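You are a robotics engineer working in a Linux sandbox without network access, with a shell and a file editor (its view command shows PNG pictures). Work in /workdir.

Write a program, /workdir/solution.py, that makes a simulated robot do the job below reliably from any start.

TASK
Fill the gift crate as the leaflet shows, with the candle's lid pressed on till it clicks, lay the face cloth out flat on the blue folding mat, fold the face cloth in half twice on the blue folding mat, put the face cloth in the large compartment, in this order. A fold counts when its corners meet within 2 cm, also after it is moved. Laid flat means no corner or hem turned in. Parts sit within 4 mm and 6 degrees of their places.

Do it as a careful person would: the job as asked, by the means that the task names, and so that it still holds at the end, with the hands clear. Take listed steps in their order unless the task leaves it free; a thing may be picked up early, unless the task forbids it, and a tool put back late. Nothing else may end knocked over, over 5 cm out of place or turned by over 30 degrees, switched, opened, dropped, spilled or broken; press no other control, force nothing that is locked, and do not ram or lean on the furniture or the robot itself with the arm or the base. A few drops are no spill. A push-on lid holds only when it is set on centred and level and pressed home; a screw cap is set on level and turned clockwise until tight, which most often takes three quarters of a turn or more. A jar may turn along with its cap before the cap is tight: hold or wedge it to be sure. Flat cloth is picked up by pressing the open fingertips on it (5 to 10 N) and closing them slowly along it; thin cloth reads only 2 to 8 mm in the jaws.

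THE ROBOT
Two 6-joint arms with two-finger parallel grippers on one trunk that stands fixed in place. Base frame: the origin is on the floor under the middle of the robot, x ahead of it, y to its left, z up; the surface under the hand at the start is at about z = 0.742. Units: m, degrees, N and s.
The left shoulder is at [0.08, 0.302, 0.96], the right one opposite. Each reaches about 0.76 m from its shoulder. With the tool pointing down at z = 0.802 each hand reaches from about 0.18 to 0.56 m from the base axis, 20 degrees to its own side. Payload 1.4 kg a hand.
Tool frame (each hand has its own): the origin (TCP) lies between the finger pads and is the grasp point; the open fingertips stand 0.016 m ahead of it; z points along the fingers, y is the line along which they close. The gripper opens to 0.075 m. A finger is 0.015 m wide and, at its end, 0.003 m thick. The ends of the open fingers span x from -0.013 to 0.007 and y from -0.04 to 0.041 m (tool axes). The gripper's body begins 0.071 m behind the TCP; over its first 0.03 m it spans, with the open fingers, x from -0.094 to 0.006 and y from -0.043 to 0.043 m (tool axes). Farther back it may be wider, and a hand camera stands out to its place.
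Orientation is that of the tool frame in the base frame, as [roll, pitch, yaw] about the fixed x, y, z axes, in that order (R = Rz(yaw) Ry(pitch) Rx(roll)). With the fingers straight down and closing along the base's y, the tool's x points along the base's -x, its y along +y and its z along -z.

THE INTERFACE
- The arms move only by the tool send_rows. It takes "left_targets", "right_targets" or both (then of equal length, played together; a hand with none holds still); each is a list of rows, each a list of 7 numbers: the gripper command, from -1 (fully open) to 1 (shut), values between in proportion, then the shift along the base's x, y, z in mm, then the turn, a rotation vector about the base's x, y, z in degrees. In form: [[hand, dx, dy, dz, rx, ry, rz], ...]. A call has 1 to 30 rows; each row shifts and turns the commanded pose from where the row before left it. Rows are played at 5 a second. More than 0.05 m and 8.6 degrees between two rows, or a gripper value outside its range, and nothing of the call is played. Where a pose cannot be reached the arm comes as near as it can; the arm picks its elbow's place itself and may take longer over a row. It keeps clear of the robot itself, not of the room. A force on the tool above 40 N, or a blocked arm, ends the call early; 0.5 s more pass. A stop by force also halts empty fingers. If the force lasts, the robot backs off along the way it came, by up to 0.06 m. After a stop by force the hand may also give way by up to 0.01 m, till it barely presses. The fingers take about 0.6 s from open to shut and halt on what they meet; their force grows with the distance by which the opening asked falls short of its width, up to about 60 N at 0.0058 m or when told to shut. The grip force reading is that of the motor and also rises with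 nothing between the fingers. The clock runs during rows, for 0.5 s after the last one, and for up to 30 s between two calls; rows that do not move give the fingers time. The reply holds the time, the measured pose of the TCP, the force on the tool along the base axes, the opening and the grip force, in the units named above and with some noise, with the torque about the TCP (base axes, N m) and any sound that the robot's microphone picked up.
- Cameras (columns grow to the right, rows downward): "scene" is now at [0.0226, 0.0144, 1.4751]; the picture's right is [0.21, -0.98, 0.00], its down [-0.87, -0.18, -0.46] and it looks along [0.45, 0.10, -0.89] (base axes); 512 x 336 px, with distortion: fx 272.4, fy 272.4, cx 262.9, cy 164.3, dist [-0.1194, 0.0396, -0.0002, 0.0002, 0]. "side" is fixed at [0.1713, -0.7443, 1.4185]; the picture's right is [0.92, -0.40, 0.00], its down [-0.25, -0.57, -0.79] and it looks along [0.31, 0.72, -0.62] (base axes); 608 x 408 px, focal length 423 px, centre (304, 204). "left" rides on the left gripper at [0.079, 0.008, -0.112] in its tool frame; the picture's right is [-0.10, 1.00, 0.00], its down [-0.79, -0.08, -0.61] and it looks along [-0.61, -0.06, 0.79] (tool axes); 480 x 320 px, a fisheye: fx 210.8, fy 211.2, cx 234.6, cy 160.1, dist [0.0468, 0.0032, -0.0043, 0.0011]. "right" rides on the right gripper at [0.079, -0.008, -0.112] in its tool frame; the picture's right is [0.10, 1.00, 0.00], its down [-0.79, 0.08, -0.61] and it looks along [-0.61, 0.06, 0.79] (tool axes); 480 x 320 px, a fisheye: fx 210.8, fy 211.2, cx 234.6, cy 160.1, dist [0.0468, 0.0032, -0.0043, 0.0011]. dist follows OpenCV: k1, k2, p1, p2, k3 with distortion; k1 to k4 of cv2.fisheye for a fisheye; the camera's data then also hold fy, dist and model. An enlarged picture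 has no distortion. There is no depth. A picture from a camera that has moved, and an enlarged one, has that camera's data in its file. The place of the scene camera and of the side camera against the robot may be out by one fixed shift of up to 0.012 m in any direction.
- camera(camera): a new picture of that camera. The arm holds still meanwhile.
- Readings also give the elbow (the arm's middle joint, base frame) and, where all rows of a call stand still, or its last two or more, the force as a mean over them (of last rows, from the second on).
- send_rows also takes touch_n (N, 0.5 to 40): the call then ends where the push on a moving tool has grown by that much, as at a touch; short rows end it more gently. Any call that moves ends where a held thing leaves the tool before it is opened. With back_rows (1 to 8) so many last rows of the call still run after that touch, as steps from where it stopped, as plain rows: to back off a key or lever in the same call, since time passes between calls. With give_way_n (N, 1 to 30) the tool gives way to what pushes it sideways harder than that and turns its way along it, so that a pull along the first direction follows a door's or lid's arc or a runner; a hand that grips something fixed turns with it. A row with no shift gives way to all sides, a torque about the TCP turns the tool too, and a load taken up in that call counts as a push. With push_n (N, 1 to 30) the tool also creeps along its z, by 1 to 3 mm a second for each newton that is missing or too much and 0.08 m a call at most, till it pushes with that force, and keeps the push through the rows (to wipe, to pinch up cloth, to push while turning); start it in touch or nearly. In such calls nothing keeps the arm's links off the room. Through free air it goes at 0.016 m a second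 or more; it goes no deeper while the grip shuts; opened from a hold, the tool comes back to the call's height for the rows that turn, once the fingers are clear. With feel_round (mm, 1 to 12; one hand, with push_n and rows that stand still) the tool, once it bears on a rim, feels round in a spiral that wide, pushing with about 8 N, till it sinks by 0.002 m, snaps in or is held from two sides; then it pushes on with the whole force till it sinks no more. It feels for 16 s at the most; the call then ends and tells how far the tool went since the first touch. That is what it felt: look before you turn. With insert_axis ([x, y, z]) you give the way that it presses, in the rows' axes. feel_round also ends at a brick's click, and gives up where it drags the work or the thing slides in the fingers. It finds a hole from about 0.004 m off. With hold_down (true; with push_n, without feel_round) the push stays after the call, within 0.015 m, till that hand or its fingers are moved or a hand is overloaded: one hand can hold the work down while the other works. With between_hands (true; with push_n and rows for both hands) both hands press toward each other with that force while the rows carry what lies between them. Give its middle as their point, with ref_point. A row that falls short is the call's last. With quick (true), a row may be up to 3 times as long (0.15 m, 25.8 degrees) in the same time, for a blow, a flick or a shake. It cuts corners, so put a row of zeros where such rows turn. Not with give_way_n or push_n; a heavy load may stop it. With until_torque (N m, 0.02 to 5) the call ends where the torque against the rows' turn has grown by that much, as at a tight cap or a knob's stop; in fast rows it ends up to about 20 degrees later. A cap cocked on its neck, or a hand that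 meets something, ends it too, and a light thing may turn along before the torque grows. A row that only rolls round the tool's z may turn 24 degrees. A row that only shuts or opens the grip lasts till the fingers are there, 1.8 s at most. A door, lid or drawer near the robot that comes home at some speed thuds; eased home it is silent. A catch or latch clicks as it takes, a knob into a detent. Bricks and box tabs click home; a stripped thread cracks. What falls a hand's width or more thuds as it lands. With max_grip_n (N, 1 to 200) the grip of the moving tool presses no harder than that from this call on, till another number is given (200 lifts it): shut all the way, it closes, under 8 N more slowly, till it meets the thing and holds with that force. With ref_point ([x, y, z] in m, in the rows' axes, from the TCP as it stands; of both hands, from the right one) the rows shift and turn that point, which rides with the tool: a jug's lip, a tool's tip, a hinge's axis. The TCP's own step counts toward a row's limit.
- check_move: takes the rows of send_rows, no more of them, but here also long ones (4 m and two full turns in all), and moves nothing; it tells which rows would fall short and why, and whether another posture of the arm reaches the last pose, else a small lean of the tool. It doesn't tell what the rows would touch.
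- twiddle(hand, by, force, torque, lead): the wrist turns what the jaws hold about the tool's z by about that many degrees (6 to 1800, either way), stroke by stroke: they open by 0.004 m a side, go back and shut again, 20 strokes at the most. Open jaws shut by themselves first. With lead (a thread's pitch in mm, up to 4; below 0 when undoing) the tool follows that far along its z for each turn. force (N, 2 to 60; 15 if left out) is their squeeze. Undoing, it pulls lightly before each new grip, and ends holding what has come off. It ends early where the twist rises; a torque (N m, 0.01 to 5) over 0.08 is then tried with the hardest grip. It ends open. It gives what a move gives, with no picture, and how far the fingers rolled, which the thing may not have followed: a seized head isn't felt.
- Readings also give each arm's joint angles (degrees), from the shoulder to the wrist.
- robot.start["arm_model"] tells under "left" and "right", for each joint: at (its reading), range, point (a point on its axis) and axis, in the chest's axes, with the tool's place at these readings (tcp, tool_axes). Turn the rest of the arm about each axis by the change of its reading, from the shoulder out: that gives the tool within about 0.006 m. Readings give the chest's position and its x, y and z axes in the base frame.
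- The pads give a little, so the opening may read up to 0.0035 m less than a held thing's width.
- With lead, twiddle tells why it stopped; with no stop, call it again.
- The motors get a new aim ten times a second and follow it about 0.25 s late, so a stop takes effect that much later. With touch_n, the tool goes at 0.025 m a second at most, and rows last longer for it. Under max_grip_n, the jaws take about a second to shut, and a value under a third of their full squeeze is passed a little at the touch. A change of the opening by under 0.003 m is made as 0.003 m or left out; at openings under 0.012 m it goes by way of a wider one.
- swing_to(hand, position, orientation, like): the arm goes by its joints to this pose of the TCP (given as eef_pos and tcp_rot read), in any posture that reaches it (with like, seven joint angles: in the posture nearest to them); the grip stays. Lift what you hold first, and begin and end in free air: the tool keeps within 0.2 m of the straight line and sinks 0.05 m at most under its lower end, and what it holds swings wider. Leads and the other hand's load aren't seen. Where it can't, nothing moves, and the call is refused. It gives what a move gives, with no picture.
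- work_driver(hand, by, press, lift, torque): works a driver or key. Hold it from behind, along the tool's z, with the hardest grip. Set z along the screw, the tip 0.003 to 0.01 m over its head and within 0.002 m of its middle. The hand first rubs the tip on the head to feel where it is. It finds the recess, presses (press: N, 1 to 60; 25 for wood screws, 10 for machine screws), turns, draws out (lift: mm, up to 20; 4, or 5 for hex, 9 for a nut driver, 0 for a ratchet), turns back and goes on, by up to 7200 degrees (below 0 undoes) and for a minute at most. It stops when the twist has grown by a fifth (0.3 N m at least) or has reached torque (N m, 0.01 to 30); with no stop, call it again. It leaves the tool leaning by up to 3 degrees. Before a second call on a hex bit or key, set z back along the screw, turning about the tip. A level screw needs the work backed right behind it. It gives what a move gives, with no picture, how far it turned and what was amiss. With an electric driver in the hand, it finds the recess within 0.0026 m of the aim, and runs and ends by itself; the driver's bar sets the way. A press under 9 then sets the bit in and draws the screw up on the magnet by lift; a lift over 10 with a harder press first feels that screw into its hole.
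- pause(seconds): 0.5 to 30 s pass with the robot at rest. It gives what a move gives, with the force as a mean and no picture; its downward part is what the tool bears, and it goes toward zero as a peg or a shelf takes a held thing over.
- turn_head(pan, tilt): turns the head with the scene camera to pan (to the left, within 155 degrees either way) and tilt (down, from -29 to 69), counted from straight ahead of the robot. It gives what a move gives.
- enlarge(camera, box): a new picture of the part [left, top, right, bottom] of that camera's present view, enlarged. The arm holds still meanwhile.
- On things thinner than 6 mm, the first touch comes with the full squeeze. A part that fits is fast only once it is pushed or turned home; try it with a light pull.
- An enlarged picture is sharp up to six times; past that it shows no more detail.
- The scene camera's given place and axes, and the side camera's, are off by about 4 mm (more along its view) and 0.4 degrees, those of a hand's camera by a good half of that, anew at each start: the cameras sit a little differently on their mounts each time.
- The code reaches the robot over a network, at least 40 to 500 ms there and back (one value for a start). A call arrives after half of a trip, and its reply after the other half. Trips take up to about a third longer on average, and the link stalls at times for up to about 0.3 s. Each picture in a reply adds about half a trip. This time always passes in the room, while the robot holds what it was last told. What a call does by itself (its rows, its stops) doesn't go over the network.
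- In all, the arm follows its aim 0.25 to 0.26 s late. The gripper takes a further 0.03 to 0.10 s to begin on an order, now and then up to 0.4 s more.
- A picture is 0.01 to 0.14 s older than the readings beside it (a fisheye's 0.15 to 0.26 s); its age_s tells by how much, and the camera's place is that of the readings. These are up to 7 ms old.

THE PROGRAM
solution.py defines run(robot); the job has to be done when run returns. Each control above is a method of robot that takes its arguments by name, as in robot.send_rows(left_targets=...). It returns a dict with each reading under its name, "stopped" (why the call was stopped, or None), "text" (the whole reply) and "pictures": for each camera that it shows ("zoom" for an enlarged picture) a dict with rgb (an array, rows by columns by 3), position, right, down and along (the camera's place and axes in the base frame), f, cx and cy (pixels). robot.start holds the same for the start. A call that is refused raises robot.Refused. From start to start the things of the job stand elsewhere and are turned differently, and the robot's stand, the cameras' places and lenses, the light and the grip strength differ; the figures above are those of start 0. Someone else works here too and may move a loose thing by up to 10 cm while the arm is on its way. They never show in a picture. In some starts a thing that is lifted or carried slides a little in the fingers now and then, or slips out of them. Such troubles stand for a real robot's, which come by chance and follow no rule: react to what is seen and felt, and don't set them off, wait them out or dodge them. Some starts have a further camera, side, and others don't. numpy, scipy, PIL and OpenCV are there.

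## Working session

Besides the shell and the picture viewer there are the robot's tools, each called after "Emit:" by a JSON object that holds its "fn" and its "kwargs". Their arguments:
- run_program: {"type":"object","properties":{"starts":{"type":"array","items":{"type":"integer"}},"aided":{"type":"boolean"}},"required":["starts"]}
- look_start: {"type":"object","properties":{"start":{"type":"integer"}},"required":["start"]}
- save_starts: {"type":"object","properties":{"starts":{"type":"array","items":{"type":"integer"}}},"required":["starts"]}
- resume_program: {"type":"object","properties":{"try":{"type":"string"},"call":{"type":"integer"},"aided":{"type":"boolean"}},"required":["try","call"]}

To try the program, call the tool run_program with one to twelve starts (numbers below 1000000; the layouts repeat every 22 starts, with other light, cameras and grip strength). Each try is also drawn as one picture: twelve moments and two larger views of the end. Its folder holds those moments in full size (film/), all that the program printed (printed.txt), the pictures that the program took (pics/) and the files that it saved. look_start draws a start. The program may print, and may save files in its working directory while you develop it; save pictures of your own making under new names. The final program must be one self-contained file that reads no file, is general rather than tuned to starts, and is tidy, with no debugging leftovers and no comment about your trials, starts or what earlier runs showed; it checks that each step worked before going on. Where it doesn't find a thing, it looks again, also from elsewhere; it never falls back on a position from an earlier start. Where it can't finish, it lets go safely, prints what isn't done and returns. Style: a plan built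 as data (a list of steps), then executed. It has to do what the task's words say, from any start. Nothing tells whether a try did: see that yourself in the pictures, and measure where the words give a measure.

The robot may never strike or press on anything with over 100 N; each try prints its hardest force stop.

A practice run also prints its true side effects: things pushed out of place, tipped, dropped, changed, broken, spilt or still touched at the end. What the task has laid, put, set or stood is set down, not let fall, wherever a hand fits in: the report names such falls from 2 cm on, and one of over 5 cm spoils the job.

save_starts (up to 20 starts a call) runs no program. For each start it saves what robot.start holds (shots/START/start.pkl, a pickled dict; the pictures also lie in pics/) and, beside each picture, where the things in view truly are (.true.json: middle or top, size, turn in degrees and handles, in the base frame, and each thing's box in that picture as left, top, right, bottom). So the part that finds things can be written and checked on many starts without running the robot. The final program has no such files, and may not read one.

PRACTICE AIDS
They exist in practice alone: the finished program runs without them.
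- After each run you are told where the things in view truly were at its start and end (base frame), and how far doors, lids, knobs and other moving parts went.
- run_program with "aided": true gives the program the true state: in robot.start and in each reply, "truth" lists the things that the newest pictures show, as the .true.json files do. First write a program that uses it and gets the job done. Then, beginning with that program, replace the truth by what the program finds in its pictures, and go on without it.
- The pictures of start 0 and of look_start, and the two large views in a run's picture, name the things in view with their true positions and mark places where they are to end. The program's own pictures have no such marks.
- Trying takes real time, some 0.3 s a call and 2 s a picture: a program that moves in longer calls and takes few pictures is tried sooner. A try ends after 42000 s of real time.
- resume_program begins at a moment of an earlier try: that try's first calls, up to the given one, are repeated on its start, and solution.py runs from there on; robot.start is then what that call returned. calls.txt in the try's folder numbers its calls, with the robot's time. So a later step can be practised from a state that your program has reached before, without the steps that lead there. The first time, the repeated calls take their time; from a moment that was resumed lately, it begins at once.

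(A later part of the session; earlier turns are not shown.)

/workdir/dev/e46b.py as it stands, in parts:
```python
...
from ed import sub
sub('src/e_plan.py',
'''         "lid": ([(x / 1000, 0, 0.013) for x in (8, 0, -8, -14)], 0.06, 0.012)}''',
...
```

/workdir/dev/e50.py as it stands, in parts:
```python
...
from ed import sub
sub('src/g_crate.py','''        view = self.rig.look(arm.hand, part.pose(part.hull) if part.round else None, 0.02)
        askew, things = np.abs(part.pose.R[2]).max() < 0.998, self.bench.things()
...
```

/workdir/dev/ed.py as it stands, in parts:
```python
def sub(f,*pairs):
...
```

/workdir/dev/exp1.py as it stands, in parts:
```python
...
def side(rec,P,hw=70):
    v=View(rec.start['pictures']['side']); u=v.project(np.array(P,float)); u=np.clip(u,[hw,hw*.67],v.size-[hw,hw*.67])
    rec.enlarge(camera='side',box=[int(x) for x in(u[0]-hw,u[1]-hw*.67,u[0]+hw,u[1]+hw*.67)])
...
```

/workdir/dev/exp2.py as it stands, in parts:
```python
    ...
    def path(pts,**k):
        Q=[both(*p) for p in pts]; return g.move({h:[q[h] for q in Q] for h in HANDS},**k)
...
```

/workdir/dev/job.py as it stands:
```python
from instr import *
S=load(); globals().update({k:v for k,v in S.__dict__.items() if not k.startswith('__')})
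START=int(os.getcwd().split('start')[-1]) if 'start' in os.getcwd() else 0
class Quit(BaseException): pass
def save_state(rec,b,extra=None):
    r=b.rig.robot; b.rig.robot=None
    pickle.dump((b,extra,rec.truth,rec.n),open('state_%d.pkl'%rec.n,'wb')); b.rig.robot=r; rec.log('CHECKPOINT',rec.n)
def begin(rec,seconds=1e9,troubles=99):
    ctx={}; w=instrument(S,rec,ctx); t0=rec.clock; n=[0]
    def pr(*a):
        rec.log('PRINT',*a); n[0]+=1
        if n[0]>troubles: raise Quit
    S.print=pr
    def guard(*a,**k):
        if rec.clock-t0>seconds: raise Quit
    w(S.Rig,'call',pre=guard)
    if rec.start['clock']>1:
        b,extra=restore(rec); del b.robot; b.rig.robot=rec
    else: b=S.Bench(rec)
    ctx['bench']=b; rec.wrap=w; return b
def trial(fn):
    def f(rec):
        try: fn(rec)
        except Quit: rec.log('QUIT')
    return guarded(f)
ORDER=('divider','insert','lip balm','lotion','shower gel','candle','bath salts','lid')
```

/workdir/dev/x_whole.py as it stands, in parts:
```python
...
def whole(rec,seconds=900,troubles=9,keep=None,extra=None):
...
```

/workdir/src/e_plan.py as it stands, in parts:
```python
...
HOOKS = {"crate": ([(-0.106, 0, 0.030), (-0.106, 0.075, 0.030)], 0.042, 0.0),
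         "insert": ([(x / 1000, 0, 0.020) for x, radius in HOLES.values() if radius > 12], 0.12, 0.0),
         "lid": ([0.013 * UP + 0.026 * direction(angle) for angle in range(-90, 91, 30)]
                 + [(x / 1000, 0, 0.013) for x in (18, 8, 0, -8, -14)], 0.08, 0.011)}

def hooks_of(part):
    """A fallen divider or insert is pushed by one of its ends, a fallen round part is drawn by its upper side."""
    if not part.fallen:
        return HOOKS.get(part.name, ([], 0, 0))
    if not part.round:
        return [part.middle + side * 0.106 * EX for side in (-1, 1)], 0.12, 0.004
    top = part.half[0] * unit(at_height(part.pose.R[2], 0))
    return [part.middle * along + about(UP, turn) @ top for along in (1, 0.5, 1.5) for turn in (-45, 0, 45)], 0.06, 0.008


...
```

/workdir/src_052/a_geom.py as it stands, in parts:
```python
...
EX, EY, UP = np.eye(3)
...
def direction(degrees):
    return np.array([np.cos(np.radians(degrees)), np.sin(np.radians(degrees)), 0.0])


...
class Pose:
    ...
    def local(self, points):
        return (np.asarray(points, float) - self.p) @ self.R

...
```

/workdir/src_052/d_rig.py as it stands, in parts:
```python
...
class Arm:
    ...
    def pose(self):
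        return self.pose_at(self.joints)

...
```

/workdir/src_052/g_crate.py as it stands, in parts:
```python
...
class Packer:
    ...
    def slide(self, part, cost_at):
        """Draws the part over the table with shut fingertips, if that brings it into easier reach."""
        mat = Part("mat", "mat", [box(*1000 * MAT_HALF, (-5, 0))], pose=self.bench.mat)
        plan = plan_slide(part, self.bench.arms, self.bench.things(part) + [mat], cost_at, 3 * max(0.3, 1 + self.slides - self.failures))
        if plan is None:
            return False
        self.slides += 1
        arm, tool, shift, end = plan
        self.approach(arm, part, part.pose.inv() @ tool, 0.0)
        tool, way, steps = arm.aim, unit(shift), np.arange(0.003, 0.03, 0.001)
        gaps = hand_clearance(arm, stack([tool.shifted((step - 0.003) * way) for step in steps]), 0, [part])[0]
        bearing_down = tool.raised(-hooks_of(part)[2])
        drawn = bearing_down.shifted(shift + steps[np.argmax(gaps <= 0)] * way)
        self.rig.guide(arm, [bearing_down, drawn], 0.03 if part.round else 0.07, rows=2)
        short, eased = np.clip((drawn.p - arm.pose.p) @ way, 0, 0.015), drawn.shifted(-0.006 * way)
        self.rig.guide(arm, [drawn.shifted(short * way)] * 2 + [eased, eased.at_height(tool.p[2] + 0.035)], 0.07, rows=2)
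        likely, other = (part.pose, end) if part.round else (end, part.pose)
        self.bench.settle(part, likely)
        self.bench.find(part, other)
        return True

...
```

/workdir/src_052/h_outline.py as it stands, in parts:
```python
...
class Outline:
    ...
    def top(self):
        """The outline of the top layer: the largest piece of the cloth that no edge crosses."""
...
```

```bash
cd /workdir && kill -- -$(cat /tmp/bash_jobs.1000/4f520514a3fc/pid); python3 - <<'E'
import sys; sys.path.insert(0,'dev')
from ed import sub
sub('src/g_crate.py',"likely, other = (part.pose, end) if part.round else (end, part.pose)","likely, other = (part.pose, end) if part.round and part.fallen else (end, part.pose)")
E
sed -n '/    def find/,/^    def [a-eg-z]/p' src/f_bench.py; cd dev; for s in -25 -10 ; do (L="[13,19]" timeout 280 python3 mock.py $s 2>&1 | grep -v "SLIDE crate\|SLIDE insert" | sed "s/^/$s: /" | head -12) & done; wait
```

```text
    def find_mat(self):
        """Finds the mat and fixes the head camera's seat by its grid. Returns points of bare table."""
        rig = self.rig
        rig.move(PARKED)
        table = CHART[100:350:10, 80:620:10].reshape(-1, 3) + TABLE_Z * UP
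        for pan in (0, 15, -15):
            whole = rig.turn_head(pan, HEAD_TILT)
            rig.balance("scene", whole, table)
            rough = rough_mat(whole)
            if rough is None:
                continue
            view = rig.look("scene", rough([(x, y, 0) for x in (-0.18, 0.18) for y in (-0.19, 0.19)]))
            camera = locate_camera(view, rough, 0.015, 1.5)
            if camera is not None:
                seen = view.reported @ camera.inv() @ rough
                self.mat = level(view.on_plane(view.project(seen.p), MAT_Z), seen.yaw)
                rig.head_seat = view.reported.inv() @ self.mat @ rough.inv() @ camera
                self.note_fixtures(rig.place_camera("scene", whole))
                return table[whole.lookup(shrink(whole.mask("table"), 5), whole.project(table))]
        raise Failed("the folding mat is not to be seen")

    def note_fixtures(self, view):
    def find(self, part, *guesses, mistrust=0.0):
        """Looks for the part where it was, then at the guesses and all over the table, any way up.

        Mistrust makes it look longer, and counts against sightings that leave the part where it was.
        """
        def judged(sighting):
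            unmoved = part.pose is not None and norm(sighting.pose(part.middle) - part.pose(part.middle)) < 0.012
            return replace(sighting, quality=sighting.quality - mistrust * (unmoved or sighting.quality < LIKELY))

        self.travel({})
        best = part.pose and judged(self.close_look(part, [part.pose]))
        if self.accept(part, best, SURE):
            return
        best = best_of([best] + [judged(self.close_look(part, [pose])) for pose in guesses])
        for views in self.outlooks():
            best = best_of([best, *map(judged, self.search(part, views))])
            if self.accept(part, best, 0.6 + mistrust):
                return
        if not self.accept(part, best, LIKELY - mistrust):
            raise Failed(f"the {part.name} is not to be seen")

    def survey(self, *but):
-25: 13 [19 40] HIT right crate [0.03] [-0.0041] 1
-25: 13 [123 271]  SLIDE lid right [ 5.7 29.  13. ] [ 0.83  0.31 -0.46] [ -0. -80.   0.] to [ 0.719 -0.157  0.74 ] -7
-25: 13 clock 335 cpu 25.0
-25: 19 [125 263]  SLIDE lid left [22.2 -5.2 13. ] [ 0.86 -0.06 -0.5 ] [-76.1 -24.7   0. ] to [0.707 0.207 0.74 ] 122
-25: 19 clock 329 cpu 20.2
-10: 13 [123 273]  SLIDE lid right [ 5.7 29.  13. ] [ 0.79  0.3  -0.54] [ -0. -80.   0.] to [ 0.719 -0.157  0.74 ] -7
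-10: 13 clock 339 cpu 19.7
-10: 19 [120 258]  SLIDE lid left [ 18.8 -18.3  13. ] [ 0.86 -0.05 -0.5 ] [-64.7 -47.    0. ] to [0.718 0.185 0.74 ] 122
-10: 19 clock 326 cpu 23.7
```

```bash
cd /workdir/dev; for s in 12 25 ; do (L="[13,19,16,9,6]" timeout 400 python3 mock.py $s 2>&1 | grep -v "SLIDE crate\|SLIDE insert" | sed "s/^/$s: /" | head -22) & done; wait; cat x_crate.py; cat stub.py
```

```text
12: 13 clock 303 cpu 16.4
12: 19 [114 246]  SLIDE lid left [  9.2 -27.8  13. ] [ 0.86 -0.05 -0.5 ] [-64.7 -47.    0. ] to [0.718 0.185 0.74 ] 122
12: 19 clock 313 cpu 28.3
12: 16 clock 323 cpu 19.5
12: 9 clock 291 cpu 15.1
12: 6 clock 295 cpu 16.0
25: 13 clock 303 cpu 17.4
25: 19 [114 246]  SLIDE lid left [  9.2 -27.8  13. ] [ 0.84 -0.05 -0.54] [-64.7 -47.    0. ] to [0.718 0.185 0.74 ] 122
25: 19 clock 310 cpu 31.6
25: 16 clock 308 cpu 16.1
25: 9 clock 291 cpu 15.2
25: 6 clock 295 cpu 14.8
from job import *
@trial
def run(rec):
    b=begin(rec,340,3)
    b.calibrate(); k=Packer(b)
    short=START in(22,26,38,41,29,35,43)
    for n in ORDER:
        if n in('divider','lip balm'): b.survey()
        if n=='divider' and START==22:
            a=b.arms['right']; rec.log('shift',a.errors[9:12],a.command.p,a.command.R[:,2])
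            for y in(0,-.1,-.2,-.25,-.3,-.35,-.4):
                d=(np.array([.38,y,.95])-a.command.p)*1000
                rec.check_move(right_targets=[[-1,*d.tolist(),0,0,0],[-1,0,0,-180,0,0,0]]+[[-1,-10,0,0,0,0,0]]*18)
        if short and n in('lip balm','lotion','shower gel'): continue
        k.pack(n); save_state(rec,b)
import sys; sys.path.insert(0,'/workdir/dev')
from x import run
```

```bash
cd /workdir && python3 - <<'E'
import sys; sys.path.insert(0,'dev')
from ed import sub
sub('src/e_plan.py','''    """A fallen divider or insert is pushed by one of its ends, a fallen round part is drawn by its upper side."""
    if not part.fallen:
        return HOOKS.get(part.name, ([], 0, 0))
''','''    """The lid is pushed from beside or behind, or else drawn by its top.

    A fallen divider or insert is pushed by one of its ends, a fallen round part is drawn by its upper side.
    """
    if part.name == "lid":
        offsets = [26 * direction(angle) for angle in range(-90, 91, 30)] + [x * EX for x in (18, 8, 0, -8, -14)]
        return part.pose.local(part.pose.p + (np.array(offsets) + 13 * UP) / 1000), 0.08, 0.011
    if not part.fallen:
        return HOOKS.get(part.name, ([], 0, 0))
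''','''if radius > 12], 0.12, 0.0),
         "lid": ([0.013 * UP + 0.026 * direction(angle) for angle in range(-90, 91, 30)]
                 + [(x / 1000, 0, 0.013) for x in (18, 8, 0, -8, -14)], 0.08, 0.011)}''','''if radius > 12], 0.12, 0.0)}''')
E
cd dev; for s in -25 0 ; do (L="[13,19]" timeout 400 python3 mock.py $s 2>&1 | grep -v "SLIDE crate\|SLIDE insert" | sed "s/^/$s: /" | head -22) & done; wait; cat job.py; grep -n "slide" instr.py; sed -n '/^def fallen/,+3p;/def fallen/,+4p' ../src/c_parts.py
```

```text
-25: 13 [19 40] HIT right crate [0.03] [-0.0041] 1
-25: 13 [123 271]  SLIDE lid right [ 2.6 28.8 13. ] [ 0.79  0.3  -0.54] [ -0. -80.   0.] to [ 0.719 -0.157  0.74 ] -7
-25: 13 clock 335 cpu 23.4
-25: 19 [125 263]  SLIDE lid left [ 3.5  6.7 13. ] [ 0.86 -0.08 -0.5 ] [-76.1  24.7   0. ] to [0.707 0.257 0.74 ] 122
-25: 19 clock 329 cpu 16.7
0: 13 [123 273]  SLIDE lid right [ 2.6 28.8 13. ] [ 0.79  0.3  -0.54] [ -0. -80.   0.] to [ 0.719 -0.157  0.74 ] -7
0: 13 clock 337 cpu 18.7
0: 19 [120 257]  SLIDE lid left [  8.5 -28.2  13. ] [ 0.86 -0.05 -0.5 ] [-76.1 -24.7   0. ] to [0.707 0.207 0.74 ] 122
0: 19 clock 325 cpu 22.9
from instr import *
S=load(); globals().update({k:v for k,v in S.__dict__.items() if not k.startswith('__')})
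START=int(os.getcwd().split('start')[-1]) if 'start' in os.getcwd() else 0
class Quit(BaseException): pass
def save_state(rec,b,extra=None):
    r=b.rig.robot; b.rig.robot=None
    pickle.dump((b,extra,rec.truth,rec.n),open('state_%d.pkl'%rec.n,'wb')); b.rig.robot=r; rec.log('CHECKPOINT',rec.n)
def begin(rec,seconds=1e9,troubles=99):
    ctx={}; w=instrument(S,rec,ctx); t0=rec.clock; n=[0]
    def pr(*a):
        rec.log('PRINT',*a); n[0]+=1
        if n[0]>troubles: raise Quit
    S.print=pr
    def guard(*a,**k):
        if rec.clock-t0>seconds: raise Quit
    w(S.Rig,'call',pre=guard)
    if rec.start['clock']>1:
        b,extra=restore(rec); del b.robot; b.rig.robot=rec
    else: b=S.Bench(rec)
    ctx['bench']=b; rec.wrap=w; return b
def trial(fn):
    def f(rec):
        try: fn(rec)
        except Quit: rec.log('QUIT')
    return guarded(f)
ORDER=('divider','insert','lip balm','lotion','shower gel','candle','bath salts','lid')
61:    ps=S.plan_slide
62:    def plan_slide(part,*a):
66:    S.plan_slide=plan_slide
    def fallen(self):
        return self.pose.lean > 45

    def distance(self, points):
        local = self.pose.local(points)
```

```bash
cd /workdir && cat > dev/x.py <<'E'
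from x_whole import *
@trial
def run(rec):
    whole(rec,800,10,range(11))
E
cp dev/stub.py solution.py
```

```text
(no output)
```

Emit:
{"fn": "run_program", "kwargs": {"starts": [673,695,717,739,761,679,701,723,745,767,789,676], "aided": true}}

```text
start 673: the program ran to its end; ended at 616 s after 367 calls; force stops 0; side effects: none; picture: runs/053_start673/film.png
truly, at the start (base frame, m): crate divider middle [0.524, -0.565, 0.771], turned -5.0 degrees; cork insert middle [0.786, -0.465, 0.753], turned -167.0 degrees; shower gel bottle middle [0.522, 0.387, 0.781], turned -131.0 degrees; lotion bottle middle [0.713, 0.278, 0.781], turned 52.0 degrees; lip balm stick middle [0.703, 0.21, 0.774], turned 68.0 degrees; bath salts jar middle [0.656, 0.131, 0.771], turned -142.0 degrees; travel candle middle [0.592, 0.277, 0.762], turned -68.0 degrees; candle lid middle [0.719, -0.077, 0.746], turned -7.0 degrees; face cloth middle [0.48, 0.156, 0.761], its own corners [[0.507, 0.229, 0.747], [0.427, 0.169, 0.743], [0.452, 0.016, 0.745], [0.577, 0.206, 0.747]], 34% lying open; blue folding mat top [0.53, -0.085, 0.742], turned -90.0 degrees; large compartment top [0.495, -0.38, 0.745], turned -90.0 degrees; gift crate middle [0.53, -0.38, 0.763], turned -90.0 degrees
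truly, at the end (base frame, m): crate divider middle [0.563, -0.385, 0.772], turned 90.0 degrees; cork insert middle [0.602, -0.384, 0.759], turned -90.0 degrees; shower gel bottle middle [0.603, -0.31, 0.799], turned 131.0 degrees; lotion bottle middle [0.603, -0.346, 0.799], turned -18.0 degrees; lip balm stick middle [0.603, -0.377, 0.792], turned -19.0 degrees; bath salts jar middle [0.603, -0.409, 0.789], turned 169.0 degrees; travel candle middle [0.604, -0.454, 0.78], turned -154.0 degrees; candle lid middle [0.604, -0.454, 0.801], turned 18.0 degrees; face cloth middle [0.48, 0.156, 0.761], its own corners [[0.507, 0.229, 0.747], [0.427, 0.169, 0.743], [0.452, 0.016, 0.745], [0.577, 0.206, 0.747]], 34% lying open; blue folding mat top [0.53, -0.085, 0.742], turned -90.0 degrees; large compartment top [0.462, -0.385, 0.745], turned -90.0 degrees; gift crate middle [0.497, -0.385, 0.763], turned -90.0 degrees; divider holder middle [0.524, -0.566, 0.748], turned -4.0 degrees; purple ribbon spool middle [0.488, 0.845, 0.77], turned -90.0 degrees

start 695: the program ran to its end; ended at 720 s after 449 calls; force stops 0; side effects: none; picture: runs/053_start695/film.png
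truly, at the start (base frame, m): crate divider middle [0.524, -0.565, 0.771], turned -5.0 degrees; cork insert middle [0.786, -0.465, 0.753], turned -167.0 degrees; shower gel bottle middle [0.522, 0.387, 0.781], turned -131.0 degrees; lotion bottle middle [0.713, 0.278, 0.781], turned 52.0 degrees; lip balm stick middle [0.703, 0.21, 0.774], turned 68.0 degrees; bath salts jar middle [0.656, 0.131, 0.771], turned -142.0 degrees; travel candle middle [0.592, 0.277, 0.762], turned -68.0 degrees; candle lid middle [0.719, -0.077, 0.746], turned -7.0 degrees; face cloth middle [0.48, 0.156, 0.761], its own corners [[0.507, 0.229, 0.747], [0.427, 0.169, 0.743], [0.452, 0.016, 0.745], [0.577, 0.206, 0.747]], 34% lying open; blue folding mat top [0.53, -0.085, 0.742], turned -90.0 degrees; large compartment top [0.495, -0.38, 0.745], turned -90.0 degrees; gift crate middle [0.53, -0.38, 0.763], turned -90.0 degrees
truly, at the end (base frame, m): crate divider middle [0.567, -0.387, 0.772], turned 91.0 degrees; cork insert middle [0.606, -0.386, 0.759], turned -89.0 degrees; shower gel bottle middle [0.604, -0.312, 0.799], turned 138.0 degrees; lotion bottle middle [0.605, -0.347, 0.799], turned -8.0 degrees; lip balm stick middle [0.606, -0.378, 0.792], turned -2.0 degrees; bath salts jar middle [0.607, -0.41, 0.789], turned 138.0 degrees; travel candle middle [0.609, -0.456, 0.78], turned -142.0 degrees; candle lid middle [0.609, -0.456, 0.801], turned 26.0 degrees; face cloth middle [0.48, 0.156, 0.761], its own corners [[0.507, 0.229, 0.747], [0.427, 0.169, 0.743], [0.453, 0.016, 0.745], [0.577, 0.206, 0.747]], 34% lying open; blue folding mat top [0.53, -0.085, 0.742], turned -90.0 degrees; large compartment top [0.466, -0.389, 0.745], turned -89.0 degrees; gift crate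 middle [0.501, -0.388, 0.763], turned -89.0 degrees; divider holder middle [0.524, -0.567, 0.748], turned -4.0 degrees; yellow ribbon spool middle [0.436, 0.845, 0.77], turned -90.0 degrees

start 717: the program ran to its end; ended at 802 s after 439 calls; force stops 0; side effects: bath divider is still touched; picture: runs/053_start717/film.png
truly, at the start (base frame, m): crate divider middle [0.524, -0.565, 0.771], turned -5.0 degrees; cork insert middle [0.786, -0.465, 0.753], turned -167.0 degrees; shower gel bottle middle [0.522, 0.387, 0.781], turned -131.0 degrees; lotion bottle middle [0.713, 0.278, 0.781], turned 52.0 degrees; lip balm stick middle [0.703, 0.21, 0.774], turned 68.0 degrees; bath salts jar middle [0.656, 0.131, 0.771], turned -142.0 degrees; travel candle middle [0.592, 0.277, 0.762], turned -68.0 degrees; candle lid middle [0.719, -0.077, 0.746], turned -7.0 degrees; face cloth middle [0.48, 0.156, 0.761], its own corners [[0.507, 0.229, 0.747], [0.427, 0.169, 0.743], [0.452, 0.016, 0.745], [0.577, 0.206, 0.747]], 34% lying open; blue folding mat top [0.53, -0.085, 0.742], turned -90.0 degrees; large compartment top [0.495, -0.38, 0.745], turned -90.0 degrees; gift crate middle [0.53, -0.38, 0.763], turned -90.0 degrees
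truly, at the end (base frame, m): crate divider middle [0.566, -0.385, 0.772], turned 91.0 degrees; cork insert middle [0.605, -0.383, 0.759], turned -88.0 degrees; shower gel bottle middle [0.603, -0.309, 0.799], turned 137.0 degrees; lotion bottle middle [0.604, -0.344, 0.799], turned -18.0 degrees; lip balm stick middle [0.605, -0.375, 0.792], turned -7.0 degrees; bath salts jar middle [0.656, 0.131, 0.771], turned -142.0 degrees; travel candle middle [0.611, -0.452, 0.786], turned -156.0 degrees; candle lid middle [0.719, -0.077, 0.746], turned -7.0 degrees; face cloth middle [0.48, 0.156, 0.761], its own corners [[0.507, 0.229, 0.747], [0.427, 0.169, 0.743], [0.453, 0.016, 0.745], [0.577, 0.206, 0.747]], 34% lying open; blue folding mat top [0.53, -0.085, 0.742], turned -90.0 degrees; large compartment top [0.465, -0.387, 0.745], turned -89.0 degrees; gift crate middle [0.5, -0.386, 0.763], turned -89.0 degrees; divider holder middle [0.524, -0.565, 0.748], turned -5.0 degrees

start 739: the program ran to its end; ended at 803 s after 462 calls; force stops 0; side effects: none; picture: runs/053_start739/film.png
truly, at the start (base frame, m): crate divider middle [0.524, -0.565, 0.771], turned -5.0 degrees; cork insert middle [0.786, -0.465, 0.753], turned -167.0 degrees; shower gel bottle middle [0.522, 0.387, 0.781], turned -131.0 degrees; lotion bottle middle [0.713, 0.278, 0.781], turned 52.0 degrees; lip balm stick middle [0.703, 0.21, 0.774], turned 68.0 degrees; bath salts jar middle [0.656, 0.131, 0.771], turned -142.0 degrees; travel candle middle [0.592, 0.277, 0.762], turned -68.0 degrees; candle lid middle [0.719, -0.077, 0.746], turned -7.0 degrees; face cloth middle [0.48, 0.156, 0.761], its own corners [[0.507, 0.229, 0.747], [0.427, 0.169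, 0.743], [0.452, 0.016, 0.745], [0.577, 0.206, 0.747]], 34% lying open; blue folding mat top [0.53, -0.085, 0.742], turned -90.0 degrees; large compartment top [0.495, -0.38, 0.745], turned -90.0 degrees
truly, at the end (base frame, m): crate divider middle [0.563, -0.385, 0.772], turned 90.0 degrees; cork insert middle [0.603, -0.384, 0.759], turned -90.0 degrees; shower gel bottle middle [0.603, -0.31, 0.799], turned 134.0 degrees; lotion bottle middle [0.603, -0.346, 0.799], turned 96.0 degrees; lip balm stick middle [0.603, -0.376, 0.792], turned -11.0 degrees; bath salts jar middle [0.656, 0.131, 0.771], turned -142.0 degrees; travel candle middle [0.601, -0.452, 0.786], turned -154.0 degrees; candle lid middle [0.719, -0.077, 0.746], turned -7.0 degrees; face cloth middle [0.48, 0.156, 0.761], its own corners [[0.507, 0.229, 0.747], [0.427, 0.169, 0.743], [0.455, 0.017, 0.745], [0.577, 0.206, 0.747]], 34% lying open; blue folding mat top [0.53, -0.085, 0.742], turned -90.0 degrees; large compartment top [0.463, -0.385, 0.745], turned -90.0 degrees; gift crate middle [0.498, -0.384, 0.763], turned -90.0 degrees; yellow ribbon spool middle [0.436, 0.845, 0.77], turned -90.0 degrees

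start 761: the program ran to its end; ended at 715 s after 388 calls; force stops 1, the hardest at 40 N; side effects: none; picture: runs/053_start761/film.png
truly, at the start (base frame, m): crate divider middle [0.524, -0.565, 0.771], turned -5.0 degrees; cork insert middle [0.786, -0.465, 0.753], turned -167.0 degrees; shower gel bottle middle [0.522, 0.387, 0.781], turned -131.0 degrees; lotion bottle middle [0.713, 0.278, 0.781], turned 52.0 degrees; lip balm stick middle [0.703, 0.21, 0.774], turned 68.0 degrees; bath salts jar middle [0.656, 0.131, 0.771], turned -142.0 degrees; travel candle middle [0.592, 0.277, 0.762], turned -68.0 degrees; candle lid middle [0.719, -0.077, 0.746], turned -7.0 degrees; face cloth middle [0.48, 0.156, 0.761], its own corners [[0.507, 0.229, 0.747], [0.427, 0.169, 0.743], [0.452, 0.016, 0.745], [0.577, 0.206, 0.747]], 34% lying open; blue folding mat top [0.53, -0.085, 0.742], turned -90.0 degrees; large compartment top [0.495, -0.38, 0.745], turned -90.0 degrees; gift crate middle [0.53, -0.38, 0.763], turned -90.0 degrees
truly, at the end (base frame, m): crate divider middle [0.559, -0.387, 0.772], turned 89.0 degrees; cork insert middle [0.599, -0.386, 0.759], turned -91.0 degrees; shower gel bottle middle [0.601, -0.311, 0.799], turned 129.0 degrees; lotion bottle middle [0.6, -0.348, 0.799], turned -20.0 degrees; lip balm stick middle [0.599, -0.378, 0.792], turned -12.0 degrees; bath salts jar middle [0.599, -0.41, 0.789], turned 175.0 degrees; travel candle middle [0.598, -0.456, 0.78], turned -156.0 degrees; candle lid middle [0.598, -0.456, 0.801], turned 123.0 degrees; face cloth middle [0.48, 0.156, 0.761], its own corners [[0.507, 0.229, 0.747], [0.427, 0.169, 0.743], [0.454, 0.017, 0.745], [0.577, 0.206, 0.747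]], 34% lying open; blue folding mat top [0.53, -0.085, 0.742], turned -90.0 degrees; large compartment top [0.459, -0.385, 0.745], turned -91.0 degrees; gift crate middle [0.494, -0.385, 0.763], turned -91.0 degrees; divider holder middle [0.524, -0.566, 0.748], turned -4.0 degrees

start 679: the program ran to its end; ended at 803 s after 462 calls; force stops 0; side effects: none; picture: runs/053_start679/film.png
truly, at the start (base frame, m): crate divider middle [0.456, -0.486, 0.771], turned -16.0 degrees; cork insert middle [0.679, -0.195, 0.753], turned 92.0 degrees; shower gel bottle middle [0.435, 0.373, 0.781], turned 166.0 degrees; lotion bottle middle [0.525, 0.217, 0.781], turned -53.0 degrees; lip balm stick middle [0.693, 0.071, 0.774], turned 62.0 degrees; bath salts jar middle [0.588, 0.201, 0.771], turned 71.0 degrees; travel candle middle [0.684, 0.227, 0.762], turned 90.0 degrees; candle lid middle [0.783, 0.232, 0.746], turned 122.0 degrees; face cloth middle [0.372, 0.24, 0.761], its own corners [[0.408, 0.311, 0.743], [0.322, 0.257, 0.743], [0.328, 0.104, 0.745], [0.475, 0.279, 0.745]], 34% lying open; blue folding mat top [0.48, -0.035, 0.742], turned -90.0 degrees; large compartment top [0.445, -0.33, 0.745], turned -90.0 degrees; gift crate middle [0.48, -0.33, 0.763], turned -90.0 degrees
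truly, at the end (base frame, m): crate divider middle [0.545, -0.323, 0.772], turned -89.0 degrees; cork insert middle [0.585, -0.321, 0.759], turned -88.0 degrees; shower gel bottle middle [0.583, -0.247, 0.799], turned 78.0 degrees; lotion bottle middle [0.584, -0.281, 0.799], turned 154.0 degrees; lip balm stick middle [0.585, -0.313, 0.792], turned 4.0 degrees; bath salts jar middle [0.586, -0.346, 0.789], turned -16.0 degrees; travel candle middle [0.587, -0.39, 0.781], turned 1.0 degrees; candle lid middle [0.393, -0.016, 0.748], turned -130.0 degrees; face cloth middle [0.372, 0.24, 0.761], its own corners [[0.408, 0.311, 0.743], [0.322, 0.257, 0.743], [0.328, 0.104, 0.745], [0.475, 0.279, 0.745]], 34% lying open; blue folding mat top [0.48, -0.035, 0.742], turned -90.0 degrees; large compartment top [0.445, -0.325, 0.745], turned -89.0 degrees; gift crate middle [0.48, -0.325, 0.763], turned -89.0 degrees

start 701: the program ran to its end; ended at 800 s after 483 calls; force stops 0; side effects: none; picture: runs/053_start701/film.png
truly, at the start (base frame, m): crate divider middle [0.456, -0.486, 0.771], turned -16.0 degrees; cork insert middle [0.679, -0.195, 0.753], turned 92.0 degrees; shower gel bottle middle [0.435, 0.373, 0.781], turned 166.0 degrees; lotion bottle middle [0.525, 0.217, 0.781], turned -53.0 degrees; lip balm stick middle [0.693, 0.071, 0.774], turned 62.0 degrees; bath salts jar middle [0.588, 0.201, 0.771], turned 71.0 degrees; travel candle middle [0.684, 0.227, 0.762], turned 90.0 degrees; candle lid middle [0.783, 0.232, 0.746], turned 122.0 degrees; face cloth middle [0.372, 0.24, 0.761], its own corners [[0.408, 0.311, 0.743], [0.322, 0.257, 0.743], [0.328, 0.104, 0.745], [0.475, 0.279, 0.745]], 34% lying open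; blue folding mat top [0.48, -0.035, 0.742], turned -90.0 degrees; large compartment top [0.445, -0.33, 0.745], turned -90.0 degrees; gift crate middle [0.48, -0.33, 0.763], turned -90.0 degrees
truly, at the end (base frame, m): crate divider middle [0.546, -0.327, 0.772], turned -90.0 degrees; cork insert middle [0.586, -0.326, 0.759], turned -90.0 degrees; shower gel bottle middle [0.587, -0.251, 0.799], turned 66.0 degrees; lotion bottle middle [0.587, -0.287, 0.799], turned -132.0 degrees; lip balm stick middle [0.587, -0.319, 0.792], turned 2.0 degrees; bath salts jar middle [0.587, -0.35, 0.789], turned -9.0 degrees; travel candle middle [0.587, -0.395, 0.782], turned -1.0 degrees; candle lid middle [0.724, 0.203, 0.746], turned -139.0 degrees; face cloth middle [0.372, 0.24, 0.761], its own corners [[0.408, 0.311, 0.743], [0.322, 0.257, 0.743], [0.328, 0.104, 0.745], [0.475, 0.279, 0.745]], 34% lying open; blue folding mat top [0.48, -0.035, 0.742], turned -90.0 degrees; large compartment top [0.446, -0.328, 0.745], turned -90.0 degrees; divider holder middle [0.456, -0.486, 0.748], turned -16.0 degrees; leaflet middle [0.856, -0.075, 0.873], turned -91.0 degrees; gift crate middle [0.481, -0.328, 0.763], turned -90.0 degrees

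start 723: the program ran to its end; ended at 800 s after 449 calls; force stops 0; side effects: none; picture: runs/053_start723/film.png
truly, at the start (base frame, m): crate divider middle [0.456, -0.486, 0.771], turned -16.0 degrees; cork insert middle [0.679, -0.195, 0.753], turned 92.0 degrees; shower gel bottle middle [0.435, 0.373, 0.781], turned 166.0 degrees; lotion bottle middle [0.525, 0.217, 0.781], turned -53.0 degrees; lip balm stick middle [0.693, 0.071, 0.774], turned 62.0 degrees; bath salts jar middle [0.588, 0.201, 0.771], turned 71.0 degrees; travel candle middle [0.684, 0.227, 0.762], turned 90.0 degrees; candle lid middle [0.783, 0.232, 0.746], turned 122.0 degrees; face cloth middle [0.372, 0.24, 0.761], its own corners [[0.408, 0.311, 0.743], [0.322, 0.257, 0.743], [0.328, 0.104, 0.745], [0.475, 0.279, 0.745]], 34% lying open; blue folding mat top [0.48, -0.035, 0.742], turned -90.0 degrees; large compartment top [0.445, -0.33, 0.745], turned -90.0 degrees; gift crate middle [0.48, -0.33, 0.763], turned -90.0 degrees; divider holder middle [0.456, -0.486, 0.748], turned -16.0 degrees
truly, at the end (base frame, m): crate divider middle [0.545, -0.33, 0.772], turned -90.0 degrees; cork insert middle [0.585, -0.328, 0.759], turned -90.0 degrees; shower gel bottle middle [0.586, -0.254, 0.799], turned 74.0 degrees; lotion bottle middle [0.585, -0.289, 0.799], turned -122.0 degrees; lip balm stick middle [0.586, -0.321, 0.792], turned 2.0 degrees; bath salts jar middle [0.586, -0.353, 0.789], turned 0.0 degrees; travel candle middle [0.586, -0.397, 0.78], turned 8.0 degrees; candle lid middle [0.76, 0.181, 0.746], turned 153.0 degrees; face cloth middle [0.372, 0.24, 0.761], its own corners [[0.408, 0.311, 0.743], [0.322, 0.257, 0.743], [0.328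, 0.104, 0.745], [0.475, 0.279, 0.745]], 34% lying open; blue folding mat top [0.48, -0.035, 0.742], turned -90.0 degrees; large compartment top [0.445, -0.33, 0.745], turned -90.0 degrees; divider holder middle [0.456, -0.486, 0.748], turned -16.0 degrees; leaflet middle [0.85, -0.071, 0.873], turned -90.0 degrees; gift crate middle [0.48, -0.33, 0.763], turned -90.0 degrees

start 745: the program ran to its end; ended at 802 s after 491 calls; force stops 0; side effects: none; picture: runs/053_start745/film.png
truly, at the start (base frame, m): crate divider middle [0.456, -0.486, 0.771], turned -16.0 degrees; cork insert middle [0.679, -0.195, 0.753], turned 92.0 degrees; shower gel bottle middle [0.435, 0.373, 0.781], turned 166.0 degrees; lotion bottle middle [0.525, 0.217, 0.781], turned -53.0 degrees; lip balm stick middle [0.693, 0.071, 0.774], turned 62.0 degrees; bath salts jar middle [0.588, 0.201, 0.771], turned 71.0 degrees; travel candle middle [0.684, 0.227, 0.762], turned 90.0 degrees; candle lid middle [0.783, 0.232, 0.746], turned 122.0 degrees; face cloth middle [0.372, 0.24, 0.761], its own corners [[0.408, 0.311, 0.743], [0.322, 0.257, 0.743], [0.328, 0.104, 0.745], [0.475, 0.279, 0.745]], 34% lying open; blue folding mat top [0.48, -0.035, 0.742], turned -90.0 degrees; large compartment top [0.445, -0.33, 0.745], turned -90.0 degrees; gift crate middle [0.48, -0.33, 0.763], turned -90.0 degrees; divider holder middle [0.456, -0.486, 0.748], turned -16.0 degrees
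truly, at the end (base frame, m): crate divider middle [0.546, -0.322, 0.772], turned -89.0 degrees; cork insert middle [0.585, -0.321, 0.759], turned -88.0 degrees; shower gel bottle middle [0.584, -0.247, 0.799], turned 77.0 degrees; lotion bottle middle [0.585, -0.282, 0.799], turned -121.0 degrees; lip balm stick middle [0.586, -0.312, 0.792], turned 5.0 degrees; bath salts jar middle [0.587, -0.346, 0.789], turned 3.0 degrees; travel candle middle [0.588, -0.389, 0.781], turned 1.0 degrees; candle lid middle [0.761, 0.173, 0.746], turned 167.0 degrees; face cloth middle [0.372, 0.24, 0.761], its own corners [[0.408, 0.311, 0.743], [0.322, 0.257, 0.743], [0.328, 0.104, 0.745], [0.475, 0.279, 0.745]], 34% lying open; blue folding mat top [0.48, -0.035, 0.742], turned -90.0 degrees; large compartment top [0.446, -0.325, 0.745], turned -89.0 degrees; divider holder middle [0.456, -0.486, 0.748], turned -15.0 degrees; leaflet middle [0.852, -0.073, 0.873], turned -91.0 degrees; gift crate middle [0.481, -0.324, 0.763], turned -89.0 degrees

start 767: the program ran to its end; ended at 800 s after 470 calls; force stops 0; side effects: none; picture: runs/053_start767/film.png
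truly, at the start (base frame, m): crate divider middle [0.456, -0.486, 0.771], turned -16.0 degrees; cork insert middle [0.679, -0.195, 0.753], turned 92.0 degrees; shower gel bottle middle [0.435, 0.373, 0.781], turned 166.0 degrees; lotion bottle middle [0.525, 0.217, 0.781], turned -53.0 degrees; lip balm stick middle [0.693, 0.071, 0.774], turned 62.0 degrees; bath salts jar middle [0.588, 0.201, 0.771], turned 71.0 degrees; travel candle middle [0.684, 0.227, 0.762], turned 90.0 degrees; candle lid middle [0.783, 0.232, 0.746], turned 122.0 degrees; face cloth middle [0.372, 0.24, 0.761], its own corners [[0.408, 0.311, 0.743], [0.322, 0.257, 0.743], [0.328, 0.104, 0.745], [0.475, 0.279, 0.745]], 34% lying open; blue folding mat top [0.48, -0.035, 0.742], turned -90.0 degrees; large compartment top [0.445, -0.33, 0.745], turned -90.0 degrees; gift crate middle [0.48, -0.33, 0.763], turned -90.0 degrees
truly, at the end (base frame, m): crate divider middle [0.546, -0.33, 0.772], turned -90.0 degrees; cork insert middle [0.586, -0.33, 0.759], turned -90.0 degrees; shower gel bottle middle [0.586, -0.255, 0.799], turned 76.0 degrees; lotion bottle middle [0.586, -0.29, 0.799], turned -130.0 degrees; lip balm stick middle [0.586, -0.322, 0.792], turned -8.0 degrees; bath salts jar middle [0.587, -0.354, 0.789], turned -9.0 degrees; travel candle middle [0.587, -0.399, 0.782], turned -19.0 degrees; candle lid middle [0.788, 0.312, 0.746], turned 102.0 degrees; face cloth middle [0.372, 0.24, 0.761], its own corners [[0.408, 0.311, 0.743], [0.322, 0.257, 0.743], [0.328, 0.104, 0.745], [0.475, 0.279, 0.745]], 34% lying open; blue folding mat top [0.48, -0.035, 0.742], turned -90.0 degrees; large compartment top [0.446, -0.33, 0.745], turned -90.0 degrees; divider holder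 middle [0.456, -0.486, 0.748], turned -15.0 degrees; gift crate middle [0.481, -0.33, 0.763], turned -90.0 degrees

start 789: the program ran to its end; ended at 802 s after 479 calls; force stops 0; side effects: none; picture: runs/053_start789/film.png
truly, at the start (base frame, m): crate divider middle [0.456, -0.486, 0.771], turned -16.0 degrees; cork insert middle [0.679, -0.195, 0.753], turned 92.0 degrees; shower gel bottle middle [0.435, 0.373, 0.781], turned 166.0 degrees; lotion bottle middle [0.525, 0.217, 0.781], turned -53.0 degrees; lip balm stick middle [0.693, 0.071, 0.774], turned 62.0 degrees; bath salts jar middle [0.588, 0.201, 0.771], turned 71.0 degrees; travel candle middle [0.684, 0.227, 0.762], turned 90.0 degrees; candle lid middle [0.783, 0.232, 0.746], turned 122.0 degrees; face cloth middle [0.372, 0.24, 0.761], its own corners [[0.408, 0.311, 0.743], [0.322, 0.257, 0.743], [0.328, 0.104, 0.745], [0.475, 0.279, 0.745]], 34% lying open; blue folding mat top [0.48, -0.035, 0.742], turned -90.0 degrees; large compartment top [0.445, -0.33, 0.745], turned -90.0 degrees; gift crate middle [0.48, -0.33, 0.763], turned -90.0 degrees; divider holder middle [0.456, -0.486, 0.748], turned -16.0 degrees
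truly, at the end (base frame, m): crate divider middle [0.546, -0.326, 0.772], turned -89.0 degrees; cork insert middle [0.585, -0.325, 0.759], turned -89.0 degrees; shower gel bottle middle [0.585, -0.25, 0.799], turned 67.0 degrees; lotion bottle middle [0.585, -0.285, 0.799], turned -133.0 degrees; lip balm stick middle [0.586, -0.317, 0.792], turned -7.0 degrees; bath salts jar middle [0.586, -0.35, 0.789], turned -8.0 degrees; travel candle middle [0.587, -0.393, 0.78], turned 0.0 degrees; candle lid middle [0.765, 0.167, 0.746], turned 177.0 degrees; face cloth middle [0.372, 0.24, 0.761], its own corners [[0.408, 0.311, 0.743], [0.322, 0.257, 0.743], [0.328, 0.104, 0.745], [0.475, 0.279, 0.745]], 34% lying open; blue folding mat top [0.48, -0.035, 0.742], turned -90.0 degrees; large compartment top [0.446, -0.327, 0.745], turned -89.0 degrees; leaflet middle [0.857, -0.074, 0.873], turned -92.0 degrees; divider holder middle [0.456, -0.486, 0.748], turned -15.0 degrees; gift crate middle [0.481, -0.327, 0.763], turned -89.0 degrees

start 676: the program ran to its end; ended at 459 s after 279 calls; force stops 0; side effects: none; picture: runs/053_start676/film.png
truly, at the start (base frame, m): crate divider middle [0.441, -0.536, 0.771], turned 16.0 degrees; cork insert middle [0.72, -0.48, 0.753], turned 91.0 degrees; shower gel bottle middle [0.628, 0.219, 0.781], turned 54.0 degrees; lotion bottle middle [0.685, 0.044, 0.781], turned 51.0 degrees; lip balm stick middle [0.568, 0.139, 0.774], turned 83.0 degrees; bath salts jar middle [0.55, 0.219, 0.771], turned 166.0 degrees; travel candle middle [0.668, 0.104, 0.762], turned -144.0 degrees; candle lid middle [0.722, 0.223, 0.746], turned 1.0 degrees; face cloth middle [0.352, 0.164, 0.761], its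 own corners [[0.389, 0.231, 0.747], [0.3, 0.182, 0.743], [0.311, 0.024, 0.744], [0.451, 0.208, 0.744]], 33% lying open; blue folding mat top [0.48, -0.085, 0.742], turned -90.0 degrees; large compartment top [0.445, -0.38, 0.745], turned -90.0 degrees; gift crate middle [0.48, -0.38, 0.763], turned -90.0 degrees
truly, at the end (base frame, m): crate divider middle [0.524, -0.379, 0.772], turned -90.0 degrees; cork insert middle [0.564, -0.379, 0.759], turned -90.0 degrees; shower gel bottle middle [0.564, -0.304, 0.799], turned -26.0 degrees; lotion bottle middle [0.565, -0.339, 0.799], turned -10.0 degrees; lip balm stick middle [0.564, -0.371, 0.792], turned 2.0 degrees; bath salts jar middle [0.565, -0.403, 0.789], turned 85.0 degrees; travel candle middle [0.565, -0.448, 0.78], turned 136.0 degrees; candle lid middle [0.565, -0.448, 0.801], turned -128.0 degrees; face cloth middle [0.352, 0.164, 0.761], its own corners [[0.389, 0.231, 0.747], [0.3, 0.182, 0.743], [0.311, 0.024, 0.744], [0.451, 0.208, 0.744]], 33% lying open; blue folding mat top [0.48, -0.085, 0.742], turned -90.0 degrees; large compartment top [0.424, -0.38, 0.745], turned -90.0 degrees; divider holder middle [0.442, -0.539, 0.748], turned 16.0 degrees; gift crate middle [0.459, -0.38, 0.763], turned -90.0 degrees; yellow ribbon spool middle [0.386, 0.845, 0.77], turned -90.0 degrees; purple ribbon spool middle [0.438, 0.845, 0.77], turned -90.0 degrees
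```

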